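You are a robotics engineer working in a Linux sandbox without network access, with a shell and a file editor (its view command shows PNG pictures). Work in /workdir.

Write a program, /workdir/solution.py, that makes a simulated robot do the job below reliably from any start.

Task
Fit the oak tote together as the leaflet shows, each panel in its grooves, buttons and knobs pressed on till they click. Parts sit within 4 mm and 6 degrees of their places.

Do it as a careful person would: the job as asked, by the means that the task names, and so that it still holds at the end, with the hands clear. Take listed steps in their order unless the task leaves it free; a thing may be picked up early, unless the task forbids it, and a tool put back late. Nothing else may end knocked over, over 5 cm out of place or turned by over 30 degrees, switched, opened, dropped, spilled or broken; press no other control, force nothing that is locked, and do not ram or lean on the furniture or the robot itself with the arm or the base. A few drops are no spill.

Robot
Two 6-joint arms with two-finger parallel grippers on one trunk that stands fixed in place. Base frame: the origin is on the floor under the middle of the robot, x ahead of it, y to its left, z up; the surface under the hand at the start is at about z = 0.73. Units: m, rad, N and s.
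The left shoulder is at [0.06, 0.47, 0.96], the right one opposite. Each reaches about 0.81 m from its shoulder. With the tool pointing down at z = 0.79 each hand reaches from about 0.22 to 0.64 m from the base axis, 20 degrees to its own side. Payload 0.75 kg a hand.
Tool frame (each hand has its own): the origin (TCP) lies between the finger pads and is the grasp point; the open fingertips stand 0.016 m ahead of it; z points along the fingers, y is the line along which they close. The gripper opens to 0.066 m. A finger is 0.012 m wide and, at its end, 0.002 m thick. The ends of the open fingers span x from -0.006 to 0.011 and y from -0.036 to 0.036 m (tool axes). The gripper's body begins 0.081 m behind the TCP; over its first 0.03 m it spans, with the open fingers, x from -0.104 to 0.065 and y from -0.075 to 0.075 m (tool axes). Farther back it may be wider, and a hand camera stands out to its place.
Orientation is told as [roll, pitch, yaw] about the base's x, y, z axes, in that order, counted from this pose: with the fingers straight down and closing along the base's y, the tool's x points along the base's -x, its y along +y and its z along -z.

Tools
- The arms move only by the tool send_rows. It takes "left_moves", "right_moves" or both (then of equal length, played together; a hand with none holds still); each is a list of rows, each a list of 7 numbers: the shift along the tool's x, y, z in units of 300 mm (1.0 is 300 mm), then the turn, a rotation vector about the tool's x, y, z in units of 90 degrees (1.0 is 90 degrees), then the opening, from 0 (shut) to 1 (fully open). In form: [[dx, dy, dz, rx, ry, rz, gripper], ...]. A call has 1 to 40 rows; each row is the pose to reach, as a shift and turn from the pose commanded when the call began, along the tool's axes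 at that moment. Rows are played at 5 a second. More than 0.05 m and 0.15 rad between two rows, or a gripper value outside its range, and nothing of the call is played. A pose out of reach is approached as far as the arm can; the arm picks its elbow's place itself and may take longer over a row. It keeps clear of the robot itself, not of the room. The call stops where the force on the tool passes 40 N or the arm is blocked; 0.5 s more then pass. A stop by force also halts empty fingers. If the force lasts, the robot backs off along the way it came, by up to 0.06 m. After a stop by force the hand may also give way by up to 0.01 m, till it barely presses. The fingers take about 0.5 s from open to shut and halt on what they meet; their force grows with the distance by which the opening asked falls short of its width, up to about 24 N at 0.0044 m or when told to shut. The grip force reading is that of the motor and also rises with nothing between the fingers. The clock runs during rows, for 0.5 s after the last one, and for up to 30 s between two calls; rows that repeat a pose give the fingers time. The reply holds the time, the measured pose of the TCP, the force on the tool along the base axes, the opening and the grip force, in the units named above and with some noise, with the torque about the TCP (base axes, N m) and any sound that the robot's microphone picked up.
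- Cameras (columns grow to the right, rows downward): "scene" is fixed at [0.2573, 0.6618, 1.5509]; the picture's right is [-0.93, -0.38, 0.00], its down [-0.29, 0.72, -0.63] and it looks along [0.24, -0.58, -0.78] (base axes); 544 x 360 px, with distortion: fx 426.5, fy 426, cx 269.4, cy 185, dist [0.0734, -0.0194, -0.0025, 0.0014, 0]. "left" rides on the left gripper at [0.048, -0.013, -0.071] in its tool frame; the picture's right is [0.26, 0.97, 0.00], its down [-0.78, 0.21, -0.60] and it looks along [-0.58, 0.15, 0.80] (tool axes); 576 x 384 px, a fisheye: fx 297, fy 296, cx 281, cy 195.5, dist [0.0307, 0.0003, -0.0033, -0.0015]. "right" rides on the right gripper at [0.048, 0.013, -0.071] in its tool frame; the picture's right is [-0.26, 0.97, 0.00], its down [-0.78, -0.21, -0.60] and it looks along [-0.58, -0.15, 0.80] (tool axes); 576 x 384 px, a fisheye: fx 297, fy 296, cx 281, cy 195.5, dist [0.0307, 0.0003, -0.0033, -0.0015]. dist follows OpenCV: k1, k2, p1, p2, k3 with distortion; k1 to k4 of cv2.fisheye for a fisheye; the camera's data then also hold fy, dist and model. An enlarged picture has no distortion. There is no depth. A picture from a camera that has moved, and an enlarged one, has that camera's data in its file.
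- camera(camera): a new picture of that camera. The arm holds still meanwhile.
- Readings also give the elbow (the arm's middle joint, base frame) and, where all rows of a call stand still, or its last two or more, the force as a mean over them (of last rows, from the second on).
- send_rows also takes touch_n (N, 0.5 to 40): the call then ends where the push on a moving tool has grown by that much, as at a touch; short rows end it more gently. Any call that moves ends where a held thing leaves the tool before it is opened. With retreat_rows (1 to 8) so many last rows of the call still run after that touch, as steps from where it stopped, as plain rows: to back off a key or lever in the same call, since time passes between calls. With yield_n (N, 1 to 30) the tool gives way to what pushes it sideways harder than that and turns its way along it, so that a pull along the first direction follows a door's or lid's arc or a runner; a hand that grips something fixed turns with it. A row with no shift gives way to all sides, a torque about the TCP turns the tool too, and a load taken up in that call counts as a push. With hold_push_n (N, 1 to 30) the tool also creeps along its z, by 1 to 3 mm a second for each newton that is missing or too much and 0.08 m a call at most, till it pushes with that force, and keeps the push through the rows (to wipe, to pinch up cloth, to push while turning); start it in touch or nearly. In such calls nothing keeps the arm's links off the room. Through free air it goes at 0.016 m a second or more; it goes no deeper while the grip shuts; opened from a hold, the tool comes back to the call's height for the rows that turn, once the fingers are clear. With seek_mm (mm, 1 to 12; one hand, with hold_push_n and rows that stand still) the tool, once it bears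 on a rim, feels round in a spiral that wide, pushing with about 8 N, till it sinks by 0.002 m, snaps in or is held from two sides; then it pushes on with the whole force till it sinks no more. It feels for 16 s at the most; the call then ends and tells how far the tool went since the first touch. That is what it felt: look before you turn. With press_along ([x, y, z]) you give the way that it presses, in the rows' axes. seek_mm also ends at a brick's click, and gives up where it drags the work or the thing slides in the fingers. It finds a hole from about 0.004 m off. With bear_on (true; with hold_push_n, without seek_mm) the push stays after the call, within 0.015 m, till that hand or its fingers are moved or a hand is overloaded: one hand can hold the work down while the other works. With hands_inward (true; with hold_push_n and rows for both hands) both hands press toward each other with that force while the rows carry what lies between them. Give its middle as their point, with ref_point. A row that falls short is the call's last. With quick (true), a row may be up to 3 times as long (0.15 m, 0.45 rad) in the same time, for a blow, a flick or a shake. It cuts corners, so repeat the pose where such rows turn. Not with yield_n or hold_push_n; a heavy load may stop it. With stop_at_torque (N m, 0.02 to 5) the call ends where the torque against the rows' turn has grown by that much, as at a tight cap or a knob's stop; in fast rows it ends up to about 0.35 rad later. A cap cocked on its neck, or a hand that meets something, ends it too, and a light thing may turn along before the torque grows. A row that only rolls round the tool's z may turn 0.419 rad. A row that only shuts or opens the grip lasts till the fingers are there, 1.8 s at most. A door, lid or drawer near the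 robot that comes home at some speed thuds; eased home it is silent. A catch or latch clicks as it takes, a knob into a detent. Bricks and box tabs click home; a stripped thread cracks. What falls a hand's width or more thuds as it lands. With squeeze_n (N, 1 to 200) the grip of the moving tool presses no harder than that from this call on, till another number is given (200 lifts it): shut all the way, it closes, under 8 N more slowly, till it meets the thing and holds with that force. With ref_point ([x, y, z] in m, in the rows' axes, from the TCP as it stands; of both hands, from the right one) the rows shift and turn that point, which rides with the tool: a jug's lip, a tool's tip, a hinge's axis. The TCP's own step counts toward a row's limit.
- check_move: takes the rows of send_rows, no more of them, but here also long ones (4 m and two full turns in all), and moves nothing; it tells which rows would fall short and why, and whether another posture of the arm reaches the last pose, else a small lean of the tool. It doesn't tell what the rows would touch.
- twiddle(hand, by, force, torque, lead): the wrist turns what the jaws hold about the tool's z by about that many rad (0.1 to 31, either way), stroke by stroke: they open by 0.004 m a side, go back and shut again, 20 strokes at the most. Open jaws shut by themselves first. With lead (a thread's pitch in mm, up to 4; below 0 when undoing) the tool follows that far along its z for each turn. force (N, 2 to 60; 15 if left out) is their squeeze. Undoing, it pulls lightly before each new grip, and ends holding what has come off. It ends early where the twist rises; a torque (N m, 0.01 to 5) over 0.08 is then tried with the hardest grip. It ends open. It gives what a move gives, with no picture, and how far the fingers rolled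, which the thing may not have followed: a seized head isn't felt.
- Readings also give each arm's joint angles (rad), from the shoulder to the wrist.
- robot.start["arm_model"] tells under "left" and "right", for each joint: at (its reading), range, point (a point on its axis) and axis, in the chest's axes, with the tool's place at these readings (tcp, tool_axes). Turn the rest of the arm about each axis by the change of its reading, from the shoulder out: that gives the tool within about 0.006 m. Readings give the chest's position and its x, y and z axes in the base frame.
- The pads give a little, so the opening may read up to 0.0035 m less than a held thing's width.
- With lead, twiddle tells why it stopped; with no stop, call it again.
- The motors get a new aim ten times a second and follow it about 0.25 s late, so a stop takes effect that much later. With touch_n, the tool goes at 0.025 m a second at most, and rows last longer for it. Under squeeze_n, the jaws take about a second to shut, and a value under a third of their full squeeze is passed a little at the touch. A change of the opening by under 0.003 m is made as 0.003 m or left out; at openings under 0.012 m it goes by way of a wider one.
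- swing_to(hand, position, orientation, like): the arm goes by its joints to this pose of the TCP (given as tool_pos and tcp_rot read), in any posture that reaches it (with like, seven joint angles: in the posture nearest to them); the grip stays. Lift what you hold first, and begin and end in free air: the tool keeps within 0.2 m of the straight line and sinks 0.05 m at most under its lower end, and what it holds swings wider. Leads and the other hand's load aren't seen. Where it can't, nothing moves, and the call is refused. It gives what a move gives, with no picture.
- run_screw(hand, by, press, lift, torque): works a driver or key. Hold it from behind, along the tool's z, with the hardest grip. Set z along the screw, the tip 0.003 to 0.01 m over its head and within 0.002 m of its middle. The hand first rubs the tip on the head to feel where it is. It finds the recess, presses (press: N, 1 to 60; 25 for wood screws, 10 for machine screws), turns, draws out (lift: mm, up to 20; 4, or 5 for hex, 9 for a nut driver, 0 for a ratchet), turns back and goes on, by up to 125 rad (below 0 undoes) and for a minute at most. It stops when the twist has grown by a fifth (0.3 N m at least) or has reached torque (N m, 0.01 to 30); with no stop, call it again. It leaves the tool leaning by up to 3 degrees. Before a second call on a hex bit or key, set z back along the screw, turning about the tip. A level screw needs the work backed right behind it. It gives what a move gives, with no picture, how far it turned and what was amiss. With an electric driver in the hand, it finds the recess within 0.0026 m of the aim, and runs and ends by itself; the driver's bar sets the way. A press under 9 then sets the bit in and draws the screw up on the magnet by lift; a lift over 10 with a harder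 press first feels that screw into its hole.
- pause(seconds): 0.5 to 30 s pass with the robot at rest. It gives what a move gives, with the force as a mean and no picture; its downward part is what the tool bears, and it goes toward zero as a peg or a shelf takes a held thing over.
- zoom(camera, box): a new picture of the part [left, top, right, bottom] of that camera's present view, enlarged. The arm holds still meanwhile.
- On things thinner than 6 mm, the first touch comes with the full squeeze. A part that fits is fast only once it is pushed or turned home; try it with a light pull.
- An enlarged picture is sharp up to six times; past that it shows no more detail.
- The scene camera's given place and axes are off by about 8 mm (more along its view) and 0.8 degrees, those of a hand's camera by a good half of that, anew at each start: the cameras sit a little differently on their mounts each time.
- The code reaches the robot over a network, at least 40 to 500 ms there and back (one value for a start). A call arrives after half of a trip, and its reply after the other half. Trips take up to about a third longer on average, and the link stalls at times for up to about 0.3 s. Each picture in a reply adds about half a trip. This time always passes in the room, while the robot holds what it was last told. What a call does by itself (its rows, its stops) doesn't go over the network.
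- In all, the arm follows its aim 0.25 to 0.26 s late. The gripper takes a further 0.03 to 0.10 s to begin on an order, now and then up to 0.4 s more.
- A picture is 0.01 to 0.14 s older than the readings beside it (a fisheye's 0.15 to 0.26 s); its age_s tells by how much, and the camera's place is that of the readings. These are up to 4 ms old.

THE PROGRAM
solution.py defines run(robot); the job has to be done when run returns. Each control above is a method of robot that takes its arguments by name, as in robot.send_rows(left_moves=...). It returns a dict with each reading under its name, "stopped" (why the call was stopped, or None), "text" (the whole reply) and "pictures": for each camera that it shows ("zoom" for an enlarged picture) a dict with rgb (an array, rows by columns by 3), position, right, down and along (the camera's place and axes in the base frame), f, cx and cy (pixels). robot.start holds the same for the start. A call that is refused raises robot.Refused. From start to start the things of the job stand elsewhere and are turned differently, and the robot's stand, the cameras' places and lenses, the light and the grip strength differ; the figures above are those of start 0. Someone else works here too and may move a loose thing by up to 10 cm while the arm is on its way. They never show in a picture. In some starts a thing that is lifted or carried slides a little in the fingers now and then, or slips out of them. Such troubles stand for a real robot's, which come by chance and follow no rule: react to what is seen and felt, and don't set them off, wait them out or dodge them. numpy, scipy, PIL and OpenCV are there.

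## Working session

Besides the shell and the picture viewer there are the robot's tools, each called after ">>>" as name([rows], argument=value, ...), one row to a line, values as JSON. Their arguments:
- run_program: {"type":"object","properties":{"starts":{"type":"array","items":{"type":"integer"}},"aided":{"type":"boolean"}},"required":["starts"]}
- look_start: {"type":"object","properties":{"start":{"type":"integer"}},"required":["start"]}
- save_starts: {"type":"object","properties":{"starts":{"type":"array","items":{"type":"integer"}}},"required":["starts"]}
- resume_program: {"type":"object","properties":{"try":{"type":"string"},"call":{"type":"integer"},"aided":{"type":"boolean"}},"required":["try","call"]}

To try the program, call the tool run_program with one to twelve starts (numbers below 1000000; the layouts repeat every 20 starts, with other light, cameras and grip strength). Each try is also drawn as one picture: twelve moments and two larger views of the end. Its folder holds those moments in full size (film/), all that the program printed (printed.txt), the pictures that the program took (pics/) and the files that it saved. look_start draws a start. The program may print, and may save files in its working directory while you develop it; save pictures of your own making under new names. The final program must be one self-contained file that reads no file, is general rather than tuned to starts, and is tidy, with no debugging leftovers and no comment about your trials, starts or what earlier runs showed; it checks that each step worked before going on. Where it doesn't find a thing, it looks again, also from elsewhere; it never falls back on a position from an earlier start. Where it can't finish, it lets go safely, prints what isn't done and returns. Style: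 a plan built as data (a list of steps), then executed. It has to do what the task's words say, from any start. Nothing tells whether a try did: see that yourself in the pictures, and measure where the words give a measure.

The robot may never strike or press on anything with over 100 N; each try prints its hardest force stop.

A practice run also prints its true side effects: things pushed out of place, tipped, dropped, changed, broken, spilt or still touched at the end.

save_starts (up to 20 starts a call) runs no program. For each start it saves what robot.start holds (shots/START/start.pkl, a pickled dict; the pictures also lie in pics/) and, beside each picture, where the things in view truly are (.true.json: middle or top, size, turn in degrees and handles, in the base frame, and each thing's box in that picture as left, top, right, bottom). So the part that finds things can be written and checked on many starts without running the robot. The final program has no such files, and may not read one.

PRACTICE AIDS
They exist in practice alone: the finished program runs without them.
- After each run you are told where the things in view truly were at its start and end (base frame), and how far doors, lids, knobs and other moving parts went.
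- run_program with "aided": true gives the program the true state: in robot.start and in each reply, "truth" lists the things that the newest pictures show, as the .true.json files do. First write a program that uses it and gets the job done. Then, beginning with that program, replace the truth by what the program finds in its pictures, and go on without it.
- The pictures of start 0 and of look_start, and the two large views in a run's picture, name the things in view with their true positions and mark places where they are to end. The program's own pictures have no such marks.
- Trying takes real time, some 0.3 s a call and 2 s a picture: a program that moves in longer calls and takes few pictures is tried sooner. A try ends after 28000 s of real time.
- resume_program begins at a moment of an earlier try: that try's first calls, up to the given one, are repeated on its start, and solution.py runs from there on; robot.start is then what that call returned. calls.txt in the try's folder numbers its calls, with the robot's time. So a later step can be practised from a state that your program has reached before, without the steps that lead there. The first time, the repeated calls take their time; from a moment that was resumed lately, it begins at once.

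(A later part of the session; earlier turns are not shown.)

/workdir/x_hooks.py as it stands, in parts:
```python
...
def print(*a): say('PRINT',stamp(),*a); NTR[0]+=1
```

>>> run_program(starts=[184,187,190,192,194,195,196,197,198,199])

```text
start 184: the program ran to its end; ended at 1975 s after 1015 calls; force stops 0; side effects: none; picture: runs/047_start184/film.png
truly, at the start (base frame, m): corner post middle [0.317, 0.307, 0.778], turned 13.0 degrees; corner post middle [0.501, 0.375, 0.778], turned -146.0 degrees; corner post middle [0.361, 0.107, 0.787], turned -21.0 degrees; corner post middle [0.32, 0.185, 0.778], turned -156.0 degrees; tall post middle [0.57, 0.175, 0.835], turned -90.0 degrees; tall post middle [0.57, 0.241, 0.835], turned -90.0 degrees; ply panel middle [0.385, -0.28, 0.778], turned -90.0 degrees; ply panel middle [0.431, -0.28, 0.778], turned -90.0 degrees; ply panel middle [0.477, -0.28, 0.778], turned -90.0 degrees; ply panel middle [0.523, -0.28, 0.778], turned -90.0 degrees; ply panel middle [0.569, -0.28, 0.778], turned -90.0 degrees; ply panel middle [0.615, -0.28, 0.778], turned -90.0 degrees; carrying bar middle [0.363, -0.087, 0.749], turned -72.0 degrees; red button middle [0.638, 0.379, 0.739], turned 179.0 degrees; red button middle [0.64, 0.148, 0.748], turned 150.0 degrees; red button middle [0.664, 0.228, 0.748], turned -21.0 degrees
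truly, at the end (base frame, m): corner post middle [0.472, -0.156, 0.791], turned 0.0 degrees; corner post middle [0.588, 0.076, 0.791], turned -179.0 degrees; corner post middle [0.588, -0.156, 0.791], turned 91.0 degrees; corner post middle [0.471, 0.076, 0.791], turned -90.0 degrees; tall post middle [0.587, -0.04, 0.835], turned 90.0 degrees; tall post middle [0.471, -0.04, 0.835], turned -90.0 degrees; ply panel middle [0.588, 0.018, 0.794], turned -90.0 degrees; ply panel middle [0.588, -0.098, 0.794], turned -89.0 degrees; ply panel middle [0.472, 0.018, 0.794], turned -90.0 degrees; ply panel middle [0.471, -0.099, 0.794], turned 90.0 degrees; ply panel middle [0.529, 0.076, 0.794], turned 0.0 degrees; ply panel middle [0.529, -0.156, 0.794], turned -180.0 degrees; carrying bar middle [0.529, -0.04, 0.909], turned 0.0 degrees; red button middle [0.471, 0.076, 0.84], turned -121.0 degrees; red button middle [0.588, -0.156, 0.84], turned 149.0 degrees; red button middle [0.472, -0.156, 0.84], turned 136.0 degrees
The tote is fitted together.

start 187: the program ran to its end; ended at 2437 s after 1094 calls; force stops 0; side effects: none; picture: runs/047_start187/film.png
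truly, at the start (base frame, m): corner post middle [0.532, 0.294, 0.787], turned -128.0 degrees; corner post middle [0.422, 0.287, 0.787], turned 95.0 degrees; corner post middle [0.744, 0.261, 0.743], turned 96.0 degrees; corner post middle [0.389, 0.122, 0.787], turned -98.0 degrees; tall post middle [0.57, 0.175, 0.835], turned -90.0 degrees; tall post middle [0.57, 0.241, 0.835], turned -90.0 degrees; ply panel middle [0.385, -0.28, 0.778], turned -90.0 degrees; ply panel middle [0.431, -0.28, 0.778], turned -90.0 degrees; ply panel middle [0.477, -0.28, 0.778], turned -90.0 degrees; ply panel middle [0.523, -0.28, 0.778], turned -90.0 degrees; ply panel middle [0.569, -0.28, 0.778], turned -90.0 degrees; ply panel middle [0.615, -0.28, 0.778], turned -90.0 degrees; carrying bar middle [0.37, -0.026, 0.749], turned 63.0 degrees; red button middle [0.441, 0.127, 0.748], turned 103.0 degrees; red button middle [0.4, 0.38, 0.739], turned 64.0 degrees; red button middle [0.625, 0.153, 0.748], turned 157.0 degrees
truly, at the end (base frame, m): corner post middle [0.471, 0.076, 0.791], turned -89.0 degrees; corner post middle [0.588, 0.076, 0.791], turned -179.0 degrees; corner post middle [0.588, -0.156, 0.791], turned 89.0 degrees; corner post middle [0.472, -0.156, 0.791], turned 1.0 degrees; tall post middle [0.587, -0.04, 0.835], turned 90.0 degrees; tall post middle [0.472, -0.041, 0.835], turned -90.0 degrees; ply panel middle [0.587, 0.018, 0.794], turned -90.0 degrees; ply panel middle [0.471, 0.017, 0.794], turned -90.0 degrees; ply panel middle [0.472, -0.099, 0.794], turned -90.0 degrees; ply panel middle [0.529, 0.076, 0.794], turned 0.0 degrees; ply panel middle [0.588, -0.098, 0.794], turned -89.0 degrees; ply panel middle [0.53, -0.156, 0.794], turned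 -180.0 degrees; carrying bar middle [0.529, -0.04, 0.909], turned 0.0 degrees; red button middle [0.471, 0.076, 0.84], turned 119.0 degrees; red button middle [0.472, -0.156, 0.84], turned -55.0 degrees; red button middle [0.588, 0.076, 0.84], turned 158.0 degrees
near tall post: the left hand did not get hold of the tall post
far right button: the button is not where it was seen
far right button: the button has slipped in the fingers
bar: the bar is not between the fingers
The tote is fitted together.

start 190: the program ran to its end; ended at 2441 s after 1120 calls; force stops 0; side effects: none; picture: runs/047_start190/film.png
truly, at the start (base frame, m): corner post middle [0.295, 0.052, 0.787], turned 51.0 degrees; corner post middle [0.606, 0.035, 0.787], turned 112.0 degrees; corner post middle [0.702, 0.26, 0.743], turned -49.0 degrees; corner post middle [0.327, 0.296, 0.787], turned -22.0 degrees; tall post middle [0.52, 0.125, 0.835], turned -90.0 degrees; tall post middle [0.52, 0.191, 0.835], turned -90.0 degrees; ply panel middle [0.335, -0.33, 0.778], turned -90.0 degrees; ply panel middle [0.381, -0.33, 0.778], turned -90.0 degrees; ply panel middle [0.427, -0.33, 0.778], turned -90.0 degrees; ply panel middle [0.473, -0.33, 0.778], turned -90.0 degrees; ply panel middle [0.519, -0.33, 0.778], turned -90.0 degrees; ply panel middle [0.565, -0.33, 0.778], turned -90.0 degrees; carrying bar middle [0.318, -0.101, 0.749], turned 118.0 degrees; red button middle [0.581, 0.251, 0.748], turned -165.0 degrees; red button middle [0.434, 0.296, 0.748], turned -132.0 degrees; red button middle [0.27, 0.219, 0.744], turned 134.0 degrees
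truly, at the end (base frame, m): corner post middle [0.538, 0.025, 0.791], turned -180.0 degrees; corner post middle [0.422, 0.026, 0.791], turned -90.0 degrees; corner post middle [0.421, -0.207, 0.791], turned 0.0 degrees; corner post middle [0.537, -0.207, 0.791], turned 90.0 degrees; tall post middle [0.421, -0.091, 0.835], turned -88.0 degrees; tall post middle [0.537, -0.091, 0.835], turned -90.0 degrees; ply panel middle [0.538, -0.149, 0.794], turned 90.0 degrees; ply panel middle [0.421, -0.033, 0.794], turned -90.0 degrees; ply panel middle [0.538, -0.033, 0.794], turned -90.0 degrees; ply panel middle [0.479, -0.207, 0.794], turned 0.0 degrees; ply panel middle [0.421, -0.149, 0.794], turned -90.0 degrees; ply panel middle [0.48, 0.026, 0.794], turned 180.0 degrees; carrying bar middle [0.479, -0.091, 0.909], turned 0.0 degrees; red button middle [0.421, -0.207, 0.84], turned 9.0 degrees; red button middle [0.537, -0.207, 0.84], turned -1.0 degrees; red button middle [0.538, 0.025, 0.84], turned -80.0 degrees
right end panel: the panel has slipped in the fingers
The tote is fitted together.

start 192: the program ran to its end; ended at 2548 s after 1269 calls; force stops 0; side effects: none; picture: runs/047_start192/film.png
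truly, at the start (base frame, m): corner post middle [0.415, 0.393, 0.748], turned 11.0 degrees; corner post middle [0.452, 0.329, 0.752], turned 142.0 degrees; corner post middle [0.636, -0.028, 0.787], turned 1.0 degrees; corner post middle [0.638, 0.178, 0.787], turned 128.0 degrees; tall post middle [0.57, 0.175, 0.835], turned -90.0 degrees; tall post middle [0.57, 0.241, 0.835], turned -90.0 degrees; ply panel middle [0.385, -0.28, 0.778], turned -90.0 degrees; ply panel middle [0.431, -0.28, 0.778], turned -90.0 degrees; ply panel middle [0.477, -0.28, 0.778], turned -90.0 degrees; ply panel middle [0.523, -0.28, 0.778], turned -90.0 degrees; ply panel middle [0.569, -0.28, 0.778], turned -90.0 degrees; ply panel middle [0.615, -0.28, 0.778], turned -90.0 degrees; carrying bar middle [0.415, 0.066, 0.749], turned -82.0 degrees; red button middle [0.317, 0.063, 0.744], turned 27.0 degrees; red button middle [0.484, 0.28, 0.748], turned -4.0 degrees; red button middle [0.317, 0.163, 0.744], turned 102.0 degrees
truly, at the end (base frame, m): corner post middle [0.473, 0.077, 0.791], turned -90.0 degrees; corner post middle [0.472, -0.156, 0.791], turned -3.0 degrees; corner post middle [0.588, -0.156, 0.791], turned 90.0 degrees; corner post middle [0.589, 0.076, 0.791], turned -178.0 degrees; tall post middle [0.589, -0.04, 0.835], turned 89.0 degrees; tall post middle [0.472, -0.039, 0.835], turned -90.0 degrees; ply panel middle [0.472, -0.098, 0.794], turned 90.0 degrees; ply panel middle [0.473, 0.019, 0.794], turned -90.0 degrees; ply panel middle [0.588, -0.099, 0.794], turned -90.0 degrees; ply panel middle [0.589, 0.017, 0.794], turned -91.0 degrees; ply panel middle [0.531, 0.076, 0.794], turned -1.0 degrees; ply panel middle [0.529, -0.157, 0.794],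 turned 180.0 degrees; carrying bar middle [0.53, -0.04, 0.909], turned 179.0 degrees; red button middle [0.589, 0.076, 0.84], turned 178.0 degrees; red button middle [0.473, 0.077, 0.84], turned -51.0 degrees; red button middle [0.588, -0.156, 0.84], turned 26.0 degrees
near left panel: the panel has slipped in the fingers
near right button: the button is not where it was seen
near knob: the knob has slipped in the fingers
near knob: the near knob does not go in
near knob: the knob has slipped in the fingers
The tote is fitted together.

start 194: the program ran to its end; ended at 2467 s after 1030 calls; force stops 0; side effects: none; picture: runs/047_start194/film.png
truly, at the start (base frame, m): corner post middle [0.485, 0.332, 0.787], turned 103.0 degrees; corner post middle [0.683, 0.207, 0.747], turned -73.0 degrees; corner post middle [0.306, 0.312, 0.787], turned 78.0 degrees; corner post middle [0.349, 0.082, 0.787], turned -26.0 degrees; tall post middle [0.52, 0.225, 0.835], turned -90.0 degrees; tall post middle [0.52, 0.291, 0.835], turned -90.0 degrees; ply panel middle [0.335, -0.23, 0.778], turned -90.0 degrees; ply panel middle [0.381, -0.23, 0.778], turned -90.0 degrees; ply panel middle [0.427, -0.23, 0.778], turned -90.0 degrees; ply panel middle [0.473, -0.23, 0.778], turned -90.0 degrees; ply panel middle [0.519, -0.23, 0.778], turned -90.0 degrees; ply panel middle [0.565, -0.23, 0.778], turned -90.0 degrees; carrying bar middle [0.297, -0.028, 0.749], turned -79.0 degrees; red button middle [0.606, 0.386, 0.748], turned -141.0 degrees; red button middle [0.592, 0.089, 0.748], turned 173.0 degrees; red button middle [0.588, 0.235, 0.748], turned -65.0 degrees
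truly, at the end (base frame, m): corner post middle [0.538, -0.106, 0.791], turned 90.0 degrees; corner post middle [0.422, -0.106, 0.791], turned 0.0 degrees; corner post middle [0.538, 0.126, 0.791], turned 180.0 degrees; corner post middle [0.422, 0.126, 0.791], turned -90.0 degrees; tall post middle [0.422, 0.01, 0.835], turned -89.0 degrees; tall post middle [0.538, 0.01, 0.835], turned -90.0 degrees; ply panel middle [0.48, -0.106, 0.794], turned 0.0 degrees; ply panel middle [0.48, 0.127, 0.794], turned 0.0 degrees; ply panel middle [0.538, -0.048, 0.794], turned 90.0 degrees; ply panel middle [0.538, 0.069, 0.794], turned -90.0 degrees; ply panel middle [0.422, 0.068, 0.794], turned -90.0 degrees; ply panel middle [0.422, -0.048, 0.794], turned -90.0 degrees; carrying bar middle [0.479, 0.009, 0.909], turned -180.0 degrees; red button middle [0.538, -0.106, 0.84], turned 111.0 degrees; red button middle [0.538, 0.126, 0.84], turned 53.0 degrees; red button middle [0.422, 0.126, 0.84], turned 144.0 degrees
The tote is fitted together.

start 195: the program ran to its end; ended at 1952 s after 1093 calls; force stops 0; side effects: none; picture: runs/047_start195/film.png
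truly, at the start (base frame, m): corner post middle [0.34, -0.071, 0.787], turned -83.0 degrees; corner post middle [0.405, 0.376, 0.787], turned 133.0 degrees; corner post middle [0.346, 0.378, 0.787], turned -74.0 degrees; corner post middle [0.326, 0.166, 0.787], turned 76.0 degrees; tall post middle [0.52, 0.225, 0.835], turned -90.0 degrees; tall post middle [0.52, 0.291, 0.835], turned -90.0 degrees; ply panel middle [0.335, -0.23, 0.778], turned -90.0 degrees; ply panel middle [0.381, -0.23, 0.778], turned -90.0 degrees; ply panel middle [0.427, -0.23, 0.778], turned -90.0 degrees; ply panel middle [0.473, -0.23, 0.778], turned -90.0 degrees; ply panel middle [0.519, -0.23, 0.778], turned -90.0 degrees; ply panel middle [0.565, -0.23, 0.778], turned -90.0 degrees; carrying bar middle [0.32, 0.03, 0.749], turned -82.0 degrees; red button middle [0.577, 0.416, 0.746], turned -24.0 degrees; red button middle [0.273, 0.274, 0.745], turned -76.0 degrees; red button middle [0.514, 0.417, 0.745], turned 111.0 degrees
truly, at the end (base frame, m): corner post middle [0.538, -0.106, 0.791], turned 89.0 degrees; corner post middle [0.422, 0.126, 0.791], turned -90.0 degrees; corner post middle [0.422, -0.106, 0.791], turned 0.0 degrees; corner post middle [0.537, 0.126, 0.791], turned -180.0 degrees; tall post middle [0.422, 0.01, 0.835], turned -89.0 degrees; tall post middle [0.538, 0.01, 0.835], turned -90.0 degrees; ply panel middle [0.479, -0.106, 0.794], turned 0.0 degrees; ply panel middle [0.479, 0.126, 0.794], turned 0.0 degrees; ply panel middle [0.537, 0.069, 0.794], turned -90.0 degrees; ply panel middle [0.422, -0.049, 0.794], turned 90.0 degrees; ply panel middle [0.421, 0.069, 0.794], turned -90.0 degrees; ply panel middle [0.538, -0.048, 0.794], turned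 -90.0 degrees; carrying bar middle [0.479, 0.01, 0.909], turned 0.0 degrees; red button middle [0.422, 0.126, 0.84], turned -63.0 degrees; red button middle [0.538, -0.106, 0.84], turned 144.0 degrees; red button middle [0.537, 0.126, 0.84], turned -16.0 degrees
The tote is fitted together.

start 196: the program ran to its end; ended at 1739 s after 945 calls; force stops 0; side effects: none; picture: runs/047_start196/film.png
truly, at the start (base frame, m): corner post middle [0.551, 0.249, 0.787], turned 60.0 degrees; corner post middle [0.453, 0.234, 0.752], turned -179.0 degrees; corner post middle [0.288, 0.181, 0.787], turned 74.0 degrees; corner post middle [0.446, 0.009, 0.767], turned 90.0 degrees; tall post middle [0.52, 0.075, 0.835], turned -90.0 degrees; tall post middle [0.52, 0.141, 0.835], turned -90.0 degrees; ply panel middle [0.335, -0.38, 0.778], turned -90.0 degrees; ply panel middle [0.381, -0.38, 0.778], turned -90.0 degrees; ply panel middle [0.427, -0.38, 0.778], turned -90.0 degrees; ply panel middle [0.473, -0.38, 0.778], turned -90.0 degrees; ply panel middle [0.519, -0.38, 0.778], turned -90.0 degrees; ply panel middle [0.565, -0.38, 0.778], turned -90.0 degrees; carrying bar middle [0.358, -0.14, 0.749], turned -92.0 degrees; red button middle [0.649, 0.082, 0.745], turned 75.0 degrees; red button middle [0.603, 0.027, 0.748], turned -180.0 degrees; red button middle [0.593, 0.138, 0.748], turned -150.0 degrees
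truly, at the end (base frame, m): corner post middle [0.422, -0.024, 0.791], turned -90.0 degrees; corner post middle [0.422, -0.256, 0.791], turned 1.0 degrees; corner post middle [0.538, -0.256, 0.791], turned 90.0 degrees; corner post middle [0.538, -0.024, 0.791], turned -180.0 degrees; tall post middle [0.538, -0.14, 0.835], turned -90.0 degrees; tall post middle [0.422, -0.14, 0.835], turned -91.0 degrees; ply panel middle [0.48, -0.256, 0.794], turned 0.0 degrees; ply panel middle [0.422, -0.199, 0.794], turned 90.0 degrees; ply panel middle [0.479, -0.024, 0.794], turned 0.0 degrees; ply panel middle [0.422, -0.082, 0.794], turned -90.0 degrees; ply panel middle [0.538, -0.198, 0.794], turned -90.0 degrees; ply panel middle [0.538, -0.081, 0.794], turned 90.0 degrees; carrying bar middle [0.479, -0.14, 0.909], turned -179.0 degrees; red button middle [0.422, -0.256, 0.84], turned 124.0 degrees; red button middle [0.422, -0.024, 0.84], turned -167.0 degrees; red button middle [0.538, -0.256, 0.84], turned -145.0 degrees
near knob: the knob is not where it was seen
The tote is fitted together.

start 197: the program ran to its end; ended at 2363 s after 1130 calls; force stops 0; side effects: none; picture: runs/047_start197/film.png
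truly, at the start (base frame, m): corner post middle [0.638, 0.24, 0.787], turned 94.0 degrees; corner post middle [0.319, 0.345, 0.778], turned 113.0 degrees; corner post middle [0.663, 0.043, 0.787], turned -29.0 degrees; corner post middle [0.704, 0.304, 0.778], turned 30.0 degrees; tall post middle [0.57, 0.275, 0.835], turned -90.0 degrees; tall post middle [0.57, 0.341, 0.835], turned -90.0 degrees; ply panel middle [0.385, -0.18, 0.778], turned -90.0 degrees; ply panel middle [0.431, -0.18, 0.778], turned -90.0 degrees; ply panel middle [0.477, -0.18, 0.778], turned -90.0 degrees; ply panel middle [0.523, -0.18, 0.778], turned -90.0 degrees; ply panel middle [0.569, -0.18, 0.778], turned -90.0 degrees; ply panel middle [0.615, -0.18, 0.778], turned -90.0 degrees; carrying bar middle [0.39, -0.022, 0.749], turned 65.0 degrees; red button middle [0.531, 0.427, 0.748], turned -36.0 degrees; red button middle [0.402, 0.193, 0.748], turned -116.0 degrees; red button middle [0.321, 0.461, 0.744], turned 157.0 degrees
truly, at the end (base frame, m): corner post middle [0.472, 0.176, 0.791], turned -90.0 degrees; corner post middle [0.588, -0.056, 0.791], turned 91.0 degrees; corner post middle [0.472, -0.056, 0.791], turned 0.0 degrees; tall post middle [0.472, 0.06, 0.835], turned -90.0 degrees; tall post middle [0.588, 0.06, 0.835], turned -90.0 degrees; ply panel middle [0.588, 0.117, 0.794], turned -90.0 degrees; ply panel middle [0.472, 0.118, 0.794], turned -90.0 degrees; ply panel middle [0.471, 0.002, 0.794], turned -90.0 degrees; ply panel middle [0.588, 0.001, 0.794], turned -90.0 degrees; ply panel middle [0.529, 0.176, 0.794], turned 0.0 degrees; ply panel middle [0.529, -0.056, 0.794], turned 180.0 degrees; carrying bar middle [0.529, 0.06, 0.909], turned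 180.0 degrees; red button middle [0.472, 0.176, 0.84], turned 30.0 degrees; red button middle [0.588, -0.056, 0.84], turned -132.0 degrees; red button middle [0.472, -0.056, 0.84], turned -137.0 degrees; red button middle [0.588, 0.176, 0.84], turned -111.0 degrees
bar: the left hand cannot go straight there
The tote is fitted together.

start 198: the program ran to its end; ended at 1865 s after 1036 calls; force stops 0; side effects: none; picture: runs/047_start198/film.png
truly, at the start (base frame, m): corner post middle [0.47, 0.156, 0.787], turned 103.0 degrees; corner post middle [0.467, 0.228, 0.778], turned 99.0 degrees; corner post middle [0.309, -0.248, 0.787], turned -39.0 degrees; corner post middle [0.542, -0.021, 0.787], turned 13.0 degrees; tall post middle [0.52, 0.025, 0.835], turned -90.0 degrees; tall post middle [0.52, 0.091, 0.835], turned -90.0 degrees; ply panel middle [0.335, -0.43, 0.778], turned -90.0 degrees; ply panel middle [0.381, -0.43, 0.778], turned -90.0 degrees; ply panel middle [0.427, -0.43, 0.778], turned -90.0 degrees; ply panel middle [0.473, -0.43, 0.778], turned -90.0 degrees; ply panel middle [0.519, -0.43, 0.778], turned -90.0 degrees; ply panel middle [0.565, -0.43, 0.778], turned -90.0 degrees; carrying bar middle [0.304, -0.106, 0.749], turned 118.0 degrees; red button middle [0.573, 0.061, 0.748], turned -149.0 degrees; red button middle [0.623, 0.138, 0.748], turned -71.0 degrees; red button middle [0.273, 0.187, 0.745], turned -164.0 degrees
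truly, at the end (base frame, m): corner post middle [0.422, -0.306, 0.791], turned 0.0 degrees; corner post middle [0.422, -0.074, 0.791], turned -90.0 degrees; corner post middle [0.538, -0.074, 0.791], turned 179.0 degrees; corner post middle [0.538, -0.306, 0.791], turned 90.0 degrees; tall post middle [0.538, -0.19, 0.835], turned -90.0 degrees; tall post middle [0.422, -0.19, 0.835], turned -90.0 degrees; ply panel middle [0.479, -0.306, 0.794], turned 0.0 degrees; ply panel middle [0.48, -0.074, 0.794], turned 0.0 degrees; ply panel middle [0.422, -0.249, 0.794], turned 90.0 degrees; ply panel middle [0.538, -0.247, 0.794], turned 90.0 degrees; ply panel middle [0.422, -0.132, 0.794], turned -90.0 degrees; ply panel middle [0.538, -0.132, 0.794], turned -90.0 degrees; carrying bar middle [0.48, -0.19, 0.909], turned 180.0 degrees; red button middle [0.422, -0.306, 0.84], turned -30.0 degrees; red button middle [0.422, -0.074, 0.84], turned -115.0 degrees; red button middle [0.538, -0.074, 0.84], turned -46.0 degrees
near knob: the knob has slipped in the fingers
The tote is fitted together.

start 199: the program ran to its end; ended at 828 s after 310 calls; force stops 0; side effects: none; picture: runs/047_start199/film.png
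truly, at the start (base frame, m): corner post middle [0.633, 0.285, 0.787], turned -86.0 degrees; corner post middle [0.331, -0.032, 0.787], turned -175.0 degrees; corner post middle [0.657, 0.138, 0.787], turned 110.0 degrees; corner post middle [0.618, 0.084, 0.787], turned -143.0 degrees; tall post middle [0.57, 0.125, 0.835], turned -90.0 degrees; tall post middle [0.57, 0.191, 0.835], turned -90.0 degrees; ply panel middle [0.385, -0.33, 0.778], turned -90.0 degrees; ply panel middle [0.431, -0.33, 0.778], turned -90.0 degrees; ply panel middle [0.477, -0.33, 0.778], turned -90.0 degrees; ply panel middle [0.523, -0.33, 0.778], turned -90.0 degrees; ply panel middle [0.569, -0.33, 0.778], turned -90.0 degrees; ply panel middle [0.615, -0.33, 0.778], turned -90.0 degrees; carrying bar middle [0.321, 0.132, 0.747], turned 100.0 degrees; red button middle [0.481, 0.321, 0.744], turned 108.0 degrees; red button middle [0.663, 0.209, 0.748], turned 14.0 degrees; red button middle [0.416, 0.269, 0.748], turned 97.0 degrees
truly, at the end (base frame, m): corner post middle [0.588, -0.206, 0.791], turned 90.0 degrees; corner post middle [0.438, -0.061, 0.752], turned -179.0 degrees; corner post middle [0.588, 0.026, 0.791], turned -180.0 degrees; corner post middle [0.472, 0.026, 0.791], turned -90.0 degrees; tall post middle [0.588, -0.09, 0.835], turned 90.0 degrees; tall post middle [0.472, -0.09, 0.835], turned -89.0 degrees; ply panel middle [0.385, -0.33, 0.778], turned -90.0 degrees; ply panel middle [0.431, -0.33, 0.778], turned -90.0 degrees; ply panel middle [0.477, -0.33, 0.778], turned -90.0 degrees; ply panel middle [0.523, -0.33, 0.778], turned -90.0 degrees; ply panel middle [0.569, -0.33, 0.778], turned -90.0 degrees; ply panel middle [0.615, -0.33, 0.778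], turned -90.0 degrees; carrying bar middle [0.32, 0.132, 0.747], turned 100.0 degrees; red button middle [0.481, 0.321, 0.744], turned 108.0 degrees; red button middle [0.663, 0.209, 0.748], turned 14.0 degrees; red button middle [0.416, 0.269, 0.748], turned 97.0 degrees
far left post: the left hand was stopped: stopped in row 8 (left hand): the held thing left the tool; the commanded pose is now the measured one
far left post: the corner post is not between the fingers
near left post: the corner post has slipped in the fingers
near right post: no grasp brings a corner post to its place
near right post: no grasp brings a corner post to its place
near right post: no grasp brings a corner post to its place
near right post: no grasp brings a corner post to its place
near right post: no grasp brings a corner post to its place
near right post: no grasp brings a corner post to its place
near right post: no grasp brings a corner post to its place
near right post: no grasp brings a corner post to its place
near right post: no grasp brings a corner post to its place
near right post: no grasp brings a corner post to its place
Stopped: Trouble('the near right post failed too often'). Not done: near right post, far left panel, far right panel, near left panel, near right panel, left end panel, right end panel, far left button, far right button, near left button, near right button, bar, far knob, near knob
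```

```bash
cd /workdir; python3 - <<'E'
from PIL import Image, ImageDraw
import glob
ps=sorted(glob.glob('runs/047_start199/pics/*.png'),key=lambda p:int(p.split('/')[-1].split('_')[0]))
calls=[l.split() for l in open('runs/047_start199/calls.txt')]
z=[c for c in calls if c[-1] in('zoom','camera')]
pz=[p for p in ps if not p.split('/')[-1].startswith('000')]
print(len(z),len(pz))
for p,c in list(zip(pz,z))[55:]: print(p.split('/')[-1].split('_')[0],c[0],c[1],end='; ')
E
```

```text
111 111
184 150 415.9; 187 153 422.9; 192 158 432.6; 197 162 446.3; 199 164 450.7; 201 166 455.4; 203 168 459.8; 206 170 472.6; 208 172 477.2; 210 174 483.2; 213 177 492.8; 219 182 502.3; 222 185 516.8; 223 186 517.4; 225 188 523.3; 226 189 523.9; 235 197 535.9; 236 198 536.6; 241 203 546.2; 242 204 546.9; 246 207 556.0; 248 209 560.6; 250 211 566.5; 253 214 573.1; 258 219 582.7; 261 221 591.5; 271 231 618.0; 274 233 622.6; 276 235 628.4; 279 238 641.2; 286 245 653.6; 291 249 672.9; 292 250 673.6; 294 252 679.0; 295 253 679.7; 299 257 686.1; 300 258 686.7; 305 263 695.9; 306 264 696.5; 309 266 702.2; 311 268 707.0; 313 270 713.0; 316 273 722.2; 321 278 731.9; 327 283 748.8; 328 284 749.5; 330 286 759.8; 332 288 765.6; 337 292 781.6; 338 293 782.2; 340 295 787.4; 341 296 788.1; 346 301 796.1; 347 302 796.8; 352 307 805.9; 353 308 806.5; 
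```

View /workdir/runs/047_start199/film.png

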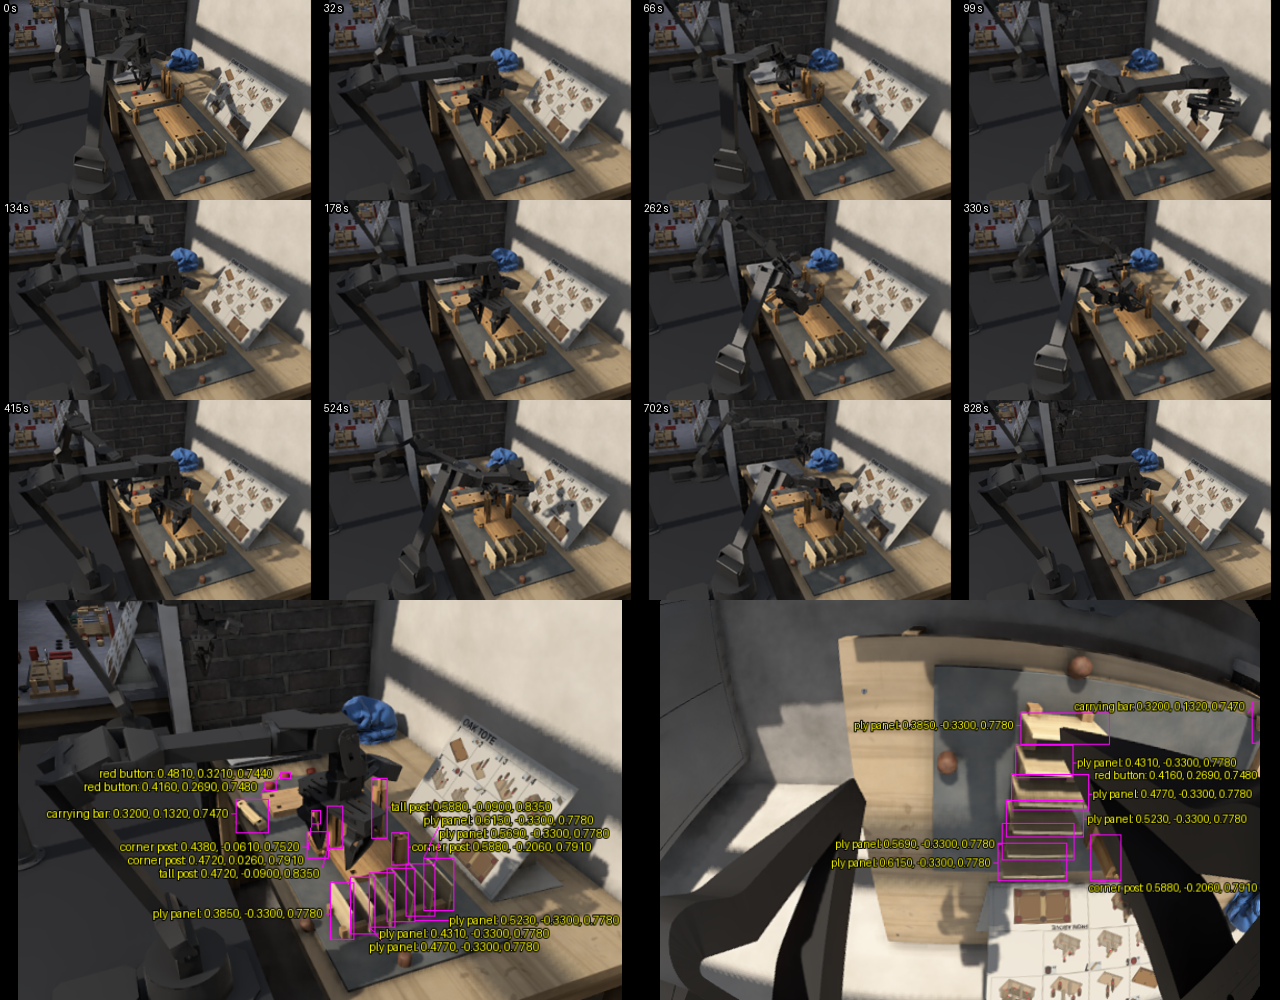

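```bash
cd /workdir; python3 - <<'E'
from PIL import Image, ImageDraw
ns=[192,197,199,201,203,206]
W=Image.new('RGB',(1500,1000))
for i,n in enumerate(ns):
    c=Image.open(f'runs/047_start199/pics/{n}_zoom.png').convert('RGB'); c.thumbnail((500,500))
    W.paste(c,((i%3)*500,(i//3)*500)); ImageDraw.Draw(W).text(((i%3)*500+4,(i//3)*500+4),str(n),fill='red')
W.save('tmp/s199.png')
E
sed -n 150,165p runs/047_start199/calls.txt | tr '\n' ';'; cat rs.sh mk.sh; cat x_hooks.py x_run.py | head -150
```

```text
150 415.9 s zoom;151 418.1 s send_rows;152 422.5 s send_rows;153 422.9 s zoom;154 425.6 s send_rows;155 427.7 s send_rows;156 429.8 s send_rows;157 432.1 s send_rows;158 432.6 s zoom;159 437.5 s send_rows;160 439.3 s send_rows;161 445.9 s send_rows;162 446.3 s zoom;163 450.2 s send_rows;164 450.7 s zoom;165 455.0 s send_rows;#!/bin/bash
# rs.sh RUNPREFIX CALL STEPS [EXECFILE]: build a dev solution that resumes there (RUNPREFIX - = fresh); STEPS = python expr e.g. "range(6)" or "[7,9]"
cd /workdir
python - "$@" <<'P'
import sys,json,glob,os
a=sys.argv[1:]; c={'steps':list(eval(a[2]))}
if a[0]!='-':
    c['resume']=sorted(glob.glob(f'/workdir/runs/{a[0]}*'))[0]+f'/ck/{a[1]}.pkl'; assert os.path.exists(c['resume'])
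if len(a)>3: c['exec']=a[3]
json.dump(c,open('cfg.json','w'))
P
./mk.sh x_dbg.py x_truth.py x_com.py x_hooks.py x_run.py
#!/bin/bash
cd /workdir; cat src/*.py "$@" > solution.py; python -m py_compile solution.py; date +%T
@hook(Hands,'locate')
def _(old,s,thing,pics,*a,**k):
    f=old(s,thing,pics,*a,**k)
    if sys._getframe(2).f_code.co_name in('take','push'):
        n=show('take',pics[0],[(thing.shape,f.motion@thing.T)],s.room.solids([thing])); say(f'  see v{n}',tw(untwist(f.motion,thing.middle())),f'{f.score:.2f}/{f.support:.0f}')
    elif sys._getframe(2).f_code.co_name=='measure':
        FITS.append(f'{f.score:.2f}/{f.worth:.0f} v{[show(thing.kind,p,[(thing.shape,f.motion@thing.T)],s.room.solids([thing])) for p in pics]}'+(' after '+FITS[-1] if k['guesses']>100 else ''))
    else: HOLDS.append(f)
    return f
HOLDS=[]
@hook(Hands,'find_hold')
def _(old,s,arm,pics,ways):
    h=arm.hold; HOLDS.clear()
    if ways>1 and len(pics)==1: os.makedirs('holds',exist_ok=True); dump((s,arm,pics),f'holds/{NSH[0]+1}.pkl')
    r=old(s,arm,pics,ways); n=0
    if ways>1 and len(pics)==1: n=show('hold',pics[0],[arm.held.solid()])
    if ways>1 or ways and slip(h,arm.hold)>.5: say(f'  hold v{n}','own' if pics[-1].arm is arm else 'side' if len(pics)==1 else 'both','SLIP'*int(slip(h,arm.hold)>1),tw(untwist(arm.hold@inv(h),PINCH)),*[f'{f.score:.2f}/{f.worth:.0f}' for f in (HOLDS[0],HOLDS[-1])],f'gap {arm.gap*1e3:.1f}')
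    return r
@hook(Hands,'pick')
def _(old,s,arm,thing,G,c):
    say(stamp(),'pick',arm.name,thing.kind,np.round(thing.T[:3,3]*1e3),gname(G),np.round(rotvec(c.skew)[[0,2]]/DEG) if c.askew else '','^'*(c.higher>0)+'|'*(c.slack<.009)+' LOWERED'*c.lowered,f'room {arm.room(c.tool(thing.T@G)):.2f}'); return old(s,arm,thing,G,c)
@hook(Arm,'grip')
def _(old,s,o,*a):
    if o==0: say('  shut',tw(untwist(s.tool()@inv(s.tool(s.want)),s.tool()[:3,3])),brief(s))
    return old(s,o,*a)
@hook(Hands,'hand_over')
def _(old,s,arm,G,place):
    say(stamp(),'hand over from',arm.name,gname(G),'at',np.round(place[:3,3]*1e3)); return old(s,arm,G,place)
@hook(Hands,'sight')
def _(old,s,arm,thing):
    T=thing.T; p=thing.middle()
    try: old(s,arm,thing)
    finally: say(stamp(),'sight',thing.kind,(thing.middle()-p)*1e3,f'{turn_between(T,thing.T)/DEG:.0f}deg tilt {math.acos(min(1,thing.T[2,2]))/DEG:.0f}',FITS[-1])
FITS=['']
_best_fit=best_fit
def best_fit(pics,solids,kind,*a,**k):
    score,T=_best_fit(pics,solids,kind,*a,**k)
    if sys._getframe(1).f_code.co_name in('sight','measure') and len(pics)>1:
        FITS.append(f'{score:.2f} v{[show(kind,p,[(SHAPES[kind],T)],solids) for p in pics]}')
    return score,T
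@hook(Job,'measure')
def _(old,s,step):
    r=None
    try: r=old(s,step); return r
    finally: say(stamp(),'measure',None if r is None else tw(untwist(r)),FITS[-1],'clicked'*step.clicks*(step.name in s.tote and s.tote[step.name].clicked))
@hook(Fitting,'reckon')
def _(old,s,pics,pivot):
    T=s.job.tote['base'].T; shown=old(s,pics,pivot); os.makedirs('looks',exist_ok=True); s.pics=pics
    things=[s.thing]+s.mates+[p for p in s.job.tote.values() if p not in s.mates]
    ns=[show(s.step.name,pic,[t.solid() for t in things],s.room.solids(things)) for pic in pics]
    dump(s,f'looks/{ns[0]}.pkl'); s.pics=None
    say(f'  look v{ns}','miss',*(s.misses()*1e3),'rot',rotvec(inv(s.goal())@s.thing.T)/DEG,'sc',np.round(np.array(list(shown.values()))*100).astype(int),'tote',tw(untwist(s.job.tote['base'].T@inv(T),pivot))[:3],brief(s.arm))
    Fitting.now=s; return shown
def now(arm): return (*(Fitting.now.misses()*1e3),) if arm.held else ()
@hook(Arm,'edge_in')
def _(old,s,T,point,*a):
    n=ROB[0].n; old(s,T,point,*a); say('  edged',ROB[0].n-n,*now(s),tw(untwist(s.tool()@inv(T),apply(T,point))),brief(s))
@hook(Arm,'plunge')
def _(old,s,T,point,*a):
    n=ROB[0].n; r=old(s,T,point,*a); say('  plunged',ROB[0].n-n,*now(s),brief(s)); return r
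@hook(Arm,'bear_down')
def _(old,s,T,point,most,done):
    log=[]; f0=np.array(s.reply[s.name+'_contact_force']); rec=[]
    def spy(h):
        d=(apply(s.tool(),point)-apply(T,point))*1e3; log.append(f"{d[0]:.1f},{d[1]:.1f},{d[2]:.1f}:{s.reply[s.name+'_contact_force'][2]-f0[2]:.0f}"+'*'*s.snaps)
        rec.append((s.chain.solve(s.aim),s.q,s.reply[s.name+'_contact_force'],s.chain.jacobian(s.q))); return done(h)
    old(s,T,point,most,spy); say('  bore',*log); pickle.dump(rec,open(f'bore{ROB[0].n}.pkl','wb'))
@hook(Fitting,'seat')
def _(old,s):
    n=ROB[0].n; r=old(s); say('  seated',ROB[0].n-n,*((s.misses()+np.outer(s.heights,UP))*1e3),brief(s.arm)); return r
@hook(Fitting,'run')
def _(old,s):
    say(stamp(),'fit',s.arm.name,gname(shift(*-s.goal()[:3,3])@s.tool_at(0)),f'drop {s.drop*1e3:.0f} room {s.arm.room(s.tool_at(s.drop)):.2f}'); return old(s)
@hook(Hands,'set_down')
def _(old,s,arm,place,r):
    say(stamp(),'set down',arm.name,'at',np.round(place[:3,3]*1e3),'lying'*int(r[2,2]<.5),'lean'*int(turn_between(place,r)>.1)); return old(s,arm,place,r)
@hook(Hands,'push')
def _(old,s,thing,most,done):
    say(stamp(),'push',thing.kind,most); return old(s,thing,most,done)
@hook(Hands,'let_go')
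def _(old,s,arm):
    T=arm.tool()@arm.hold; say('  let go at',T[:3,3]*1e3,rotvec(T@inv(upright((0,0,0),yaw_of(T))))[:2]/DEG,brief(arm)); return old(s,arm)
@hook(Job,'look_over')
def _(old,s):
    old(s); report(s)
LASTSTEP=[None]
@hook(Job,'do')
def _(old,s,step):
    if step is not LASTSTEP[0]: say('STEP',PLAN.index(step),step.name,stamp())
    LASTSTEP[0]=step; checkpoint(s,step.name); return old(s,step)
@hook(Search,'find_missing')
def _(old_,s):
    room=s.room; m=missing(room); old=list(room.things)
    try: old_(s)
    finally:
        if m and len(m)<5: say(stamp(),'searched',m,'found',[(t.kind,np.round(t.middle()*1e3),round(math.acos(min(1,t.T[2,2]))/DEG)) for t in room.things if t not in old])
@hook(Job,'find_tote')
def _(old,s):
    T=s.tote['base'].T; old(s); say(stamp(),'found tote',tw(untwist(s.tote['base'].T@inv(T),T[:3,3])))
@hook(Hands,'abandon')
def _(old,s,a): say(stamp(),'ABANDON'); return old(s,a)
@hook(Hands,'inspect')
def _(old,s,arm,**k):
    h=arm.hold; n=ROB[0].n; r=old(s,arm,**k)
    if ROB[0].n>n+1: say('  hold settled',tw(untwist(arm.hold@inv(h),PINCH)))
    return r
@hook(Hands,'drag')
def _(old,s,t,w): say(stamp(),'DRAG'); old(s,t,w)
import sys
NTR=[0]
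def print(*a): say('PRINT',stamp(),*a); NTR[0]+=1
def run(robot):
    import json
    cfg=json.load(open('/workdir/cfg.json')); ROB[0]=robot=Proxy(robot)
    if cfg.get('resume'):
        job=undump(cfg['resume'],robot); robot.n=int(os.path.basename(cfg['resume'])[:-4]); job.__dict__={'drawn':0,'in_doubt':None,**job.__dict__}; job.failures.clear()
    else:
        job=Job(robot)
    try:
        if cfg.get('exec'): exec(open('/workdir/'+cfg['exec']).read(),globals(),{'job':job}); return
        if not job.tote: job.look_over()
        todo=lambda:[PLAN[k] for k in cfg['steps'] if PLAN[k].name not in job.home]
        while todo(): job.do(todo()[0])
        checkpoint(job,'end')
        if len(job.home)==len(PLAN): job.finish()
        say('DONE',stamp()); builtins.print('DONE',stamp(),NTR)
    except Exception: say(traceback.format_exc()); builtins.print('EXC',stamp(),NTR,traceback.format_exc()[-90:])
```

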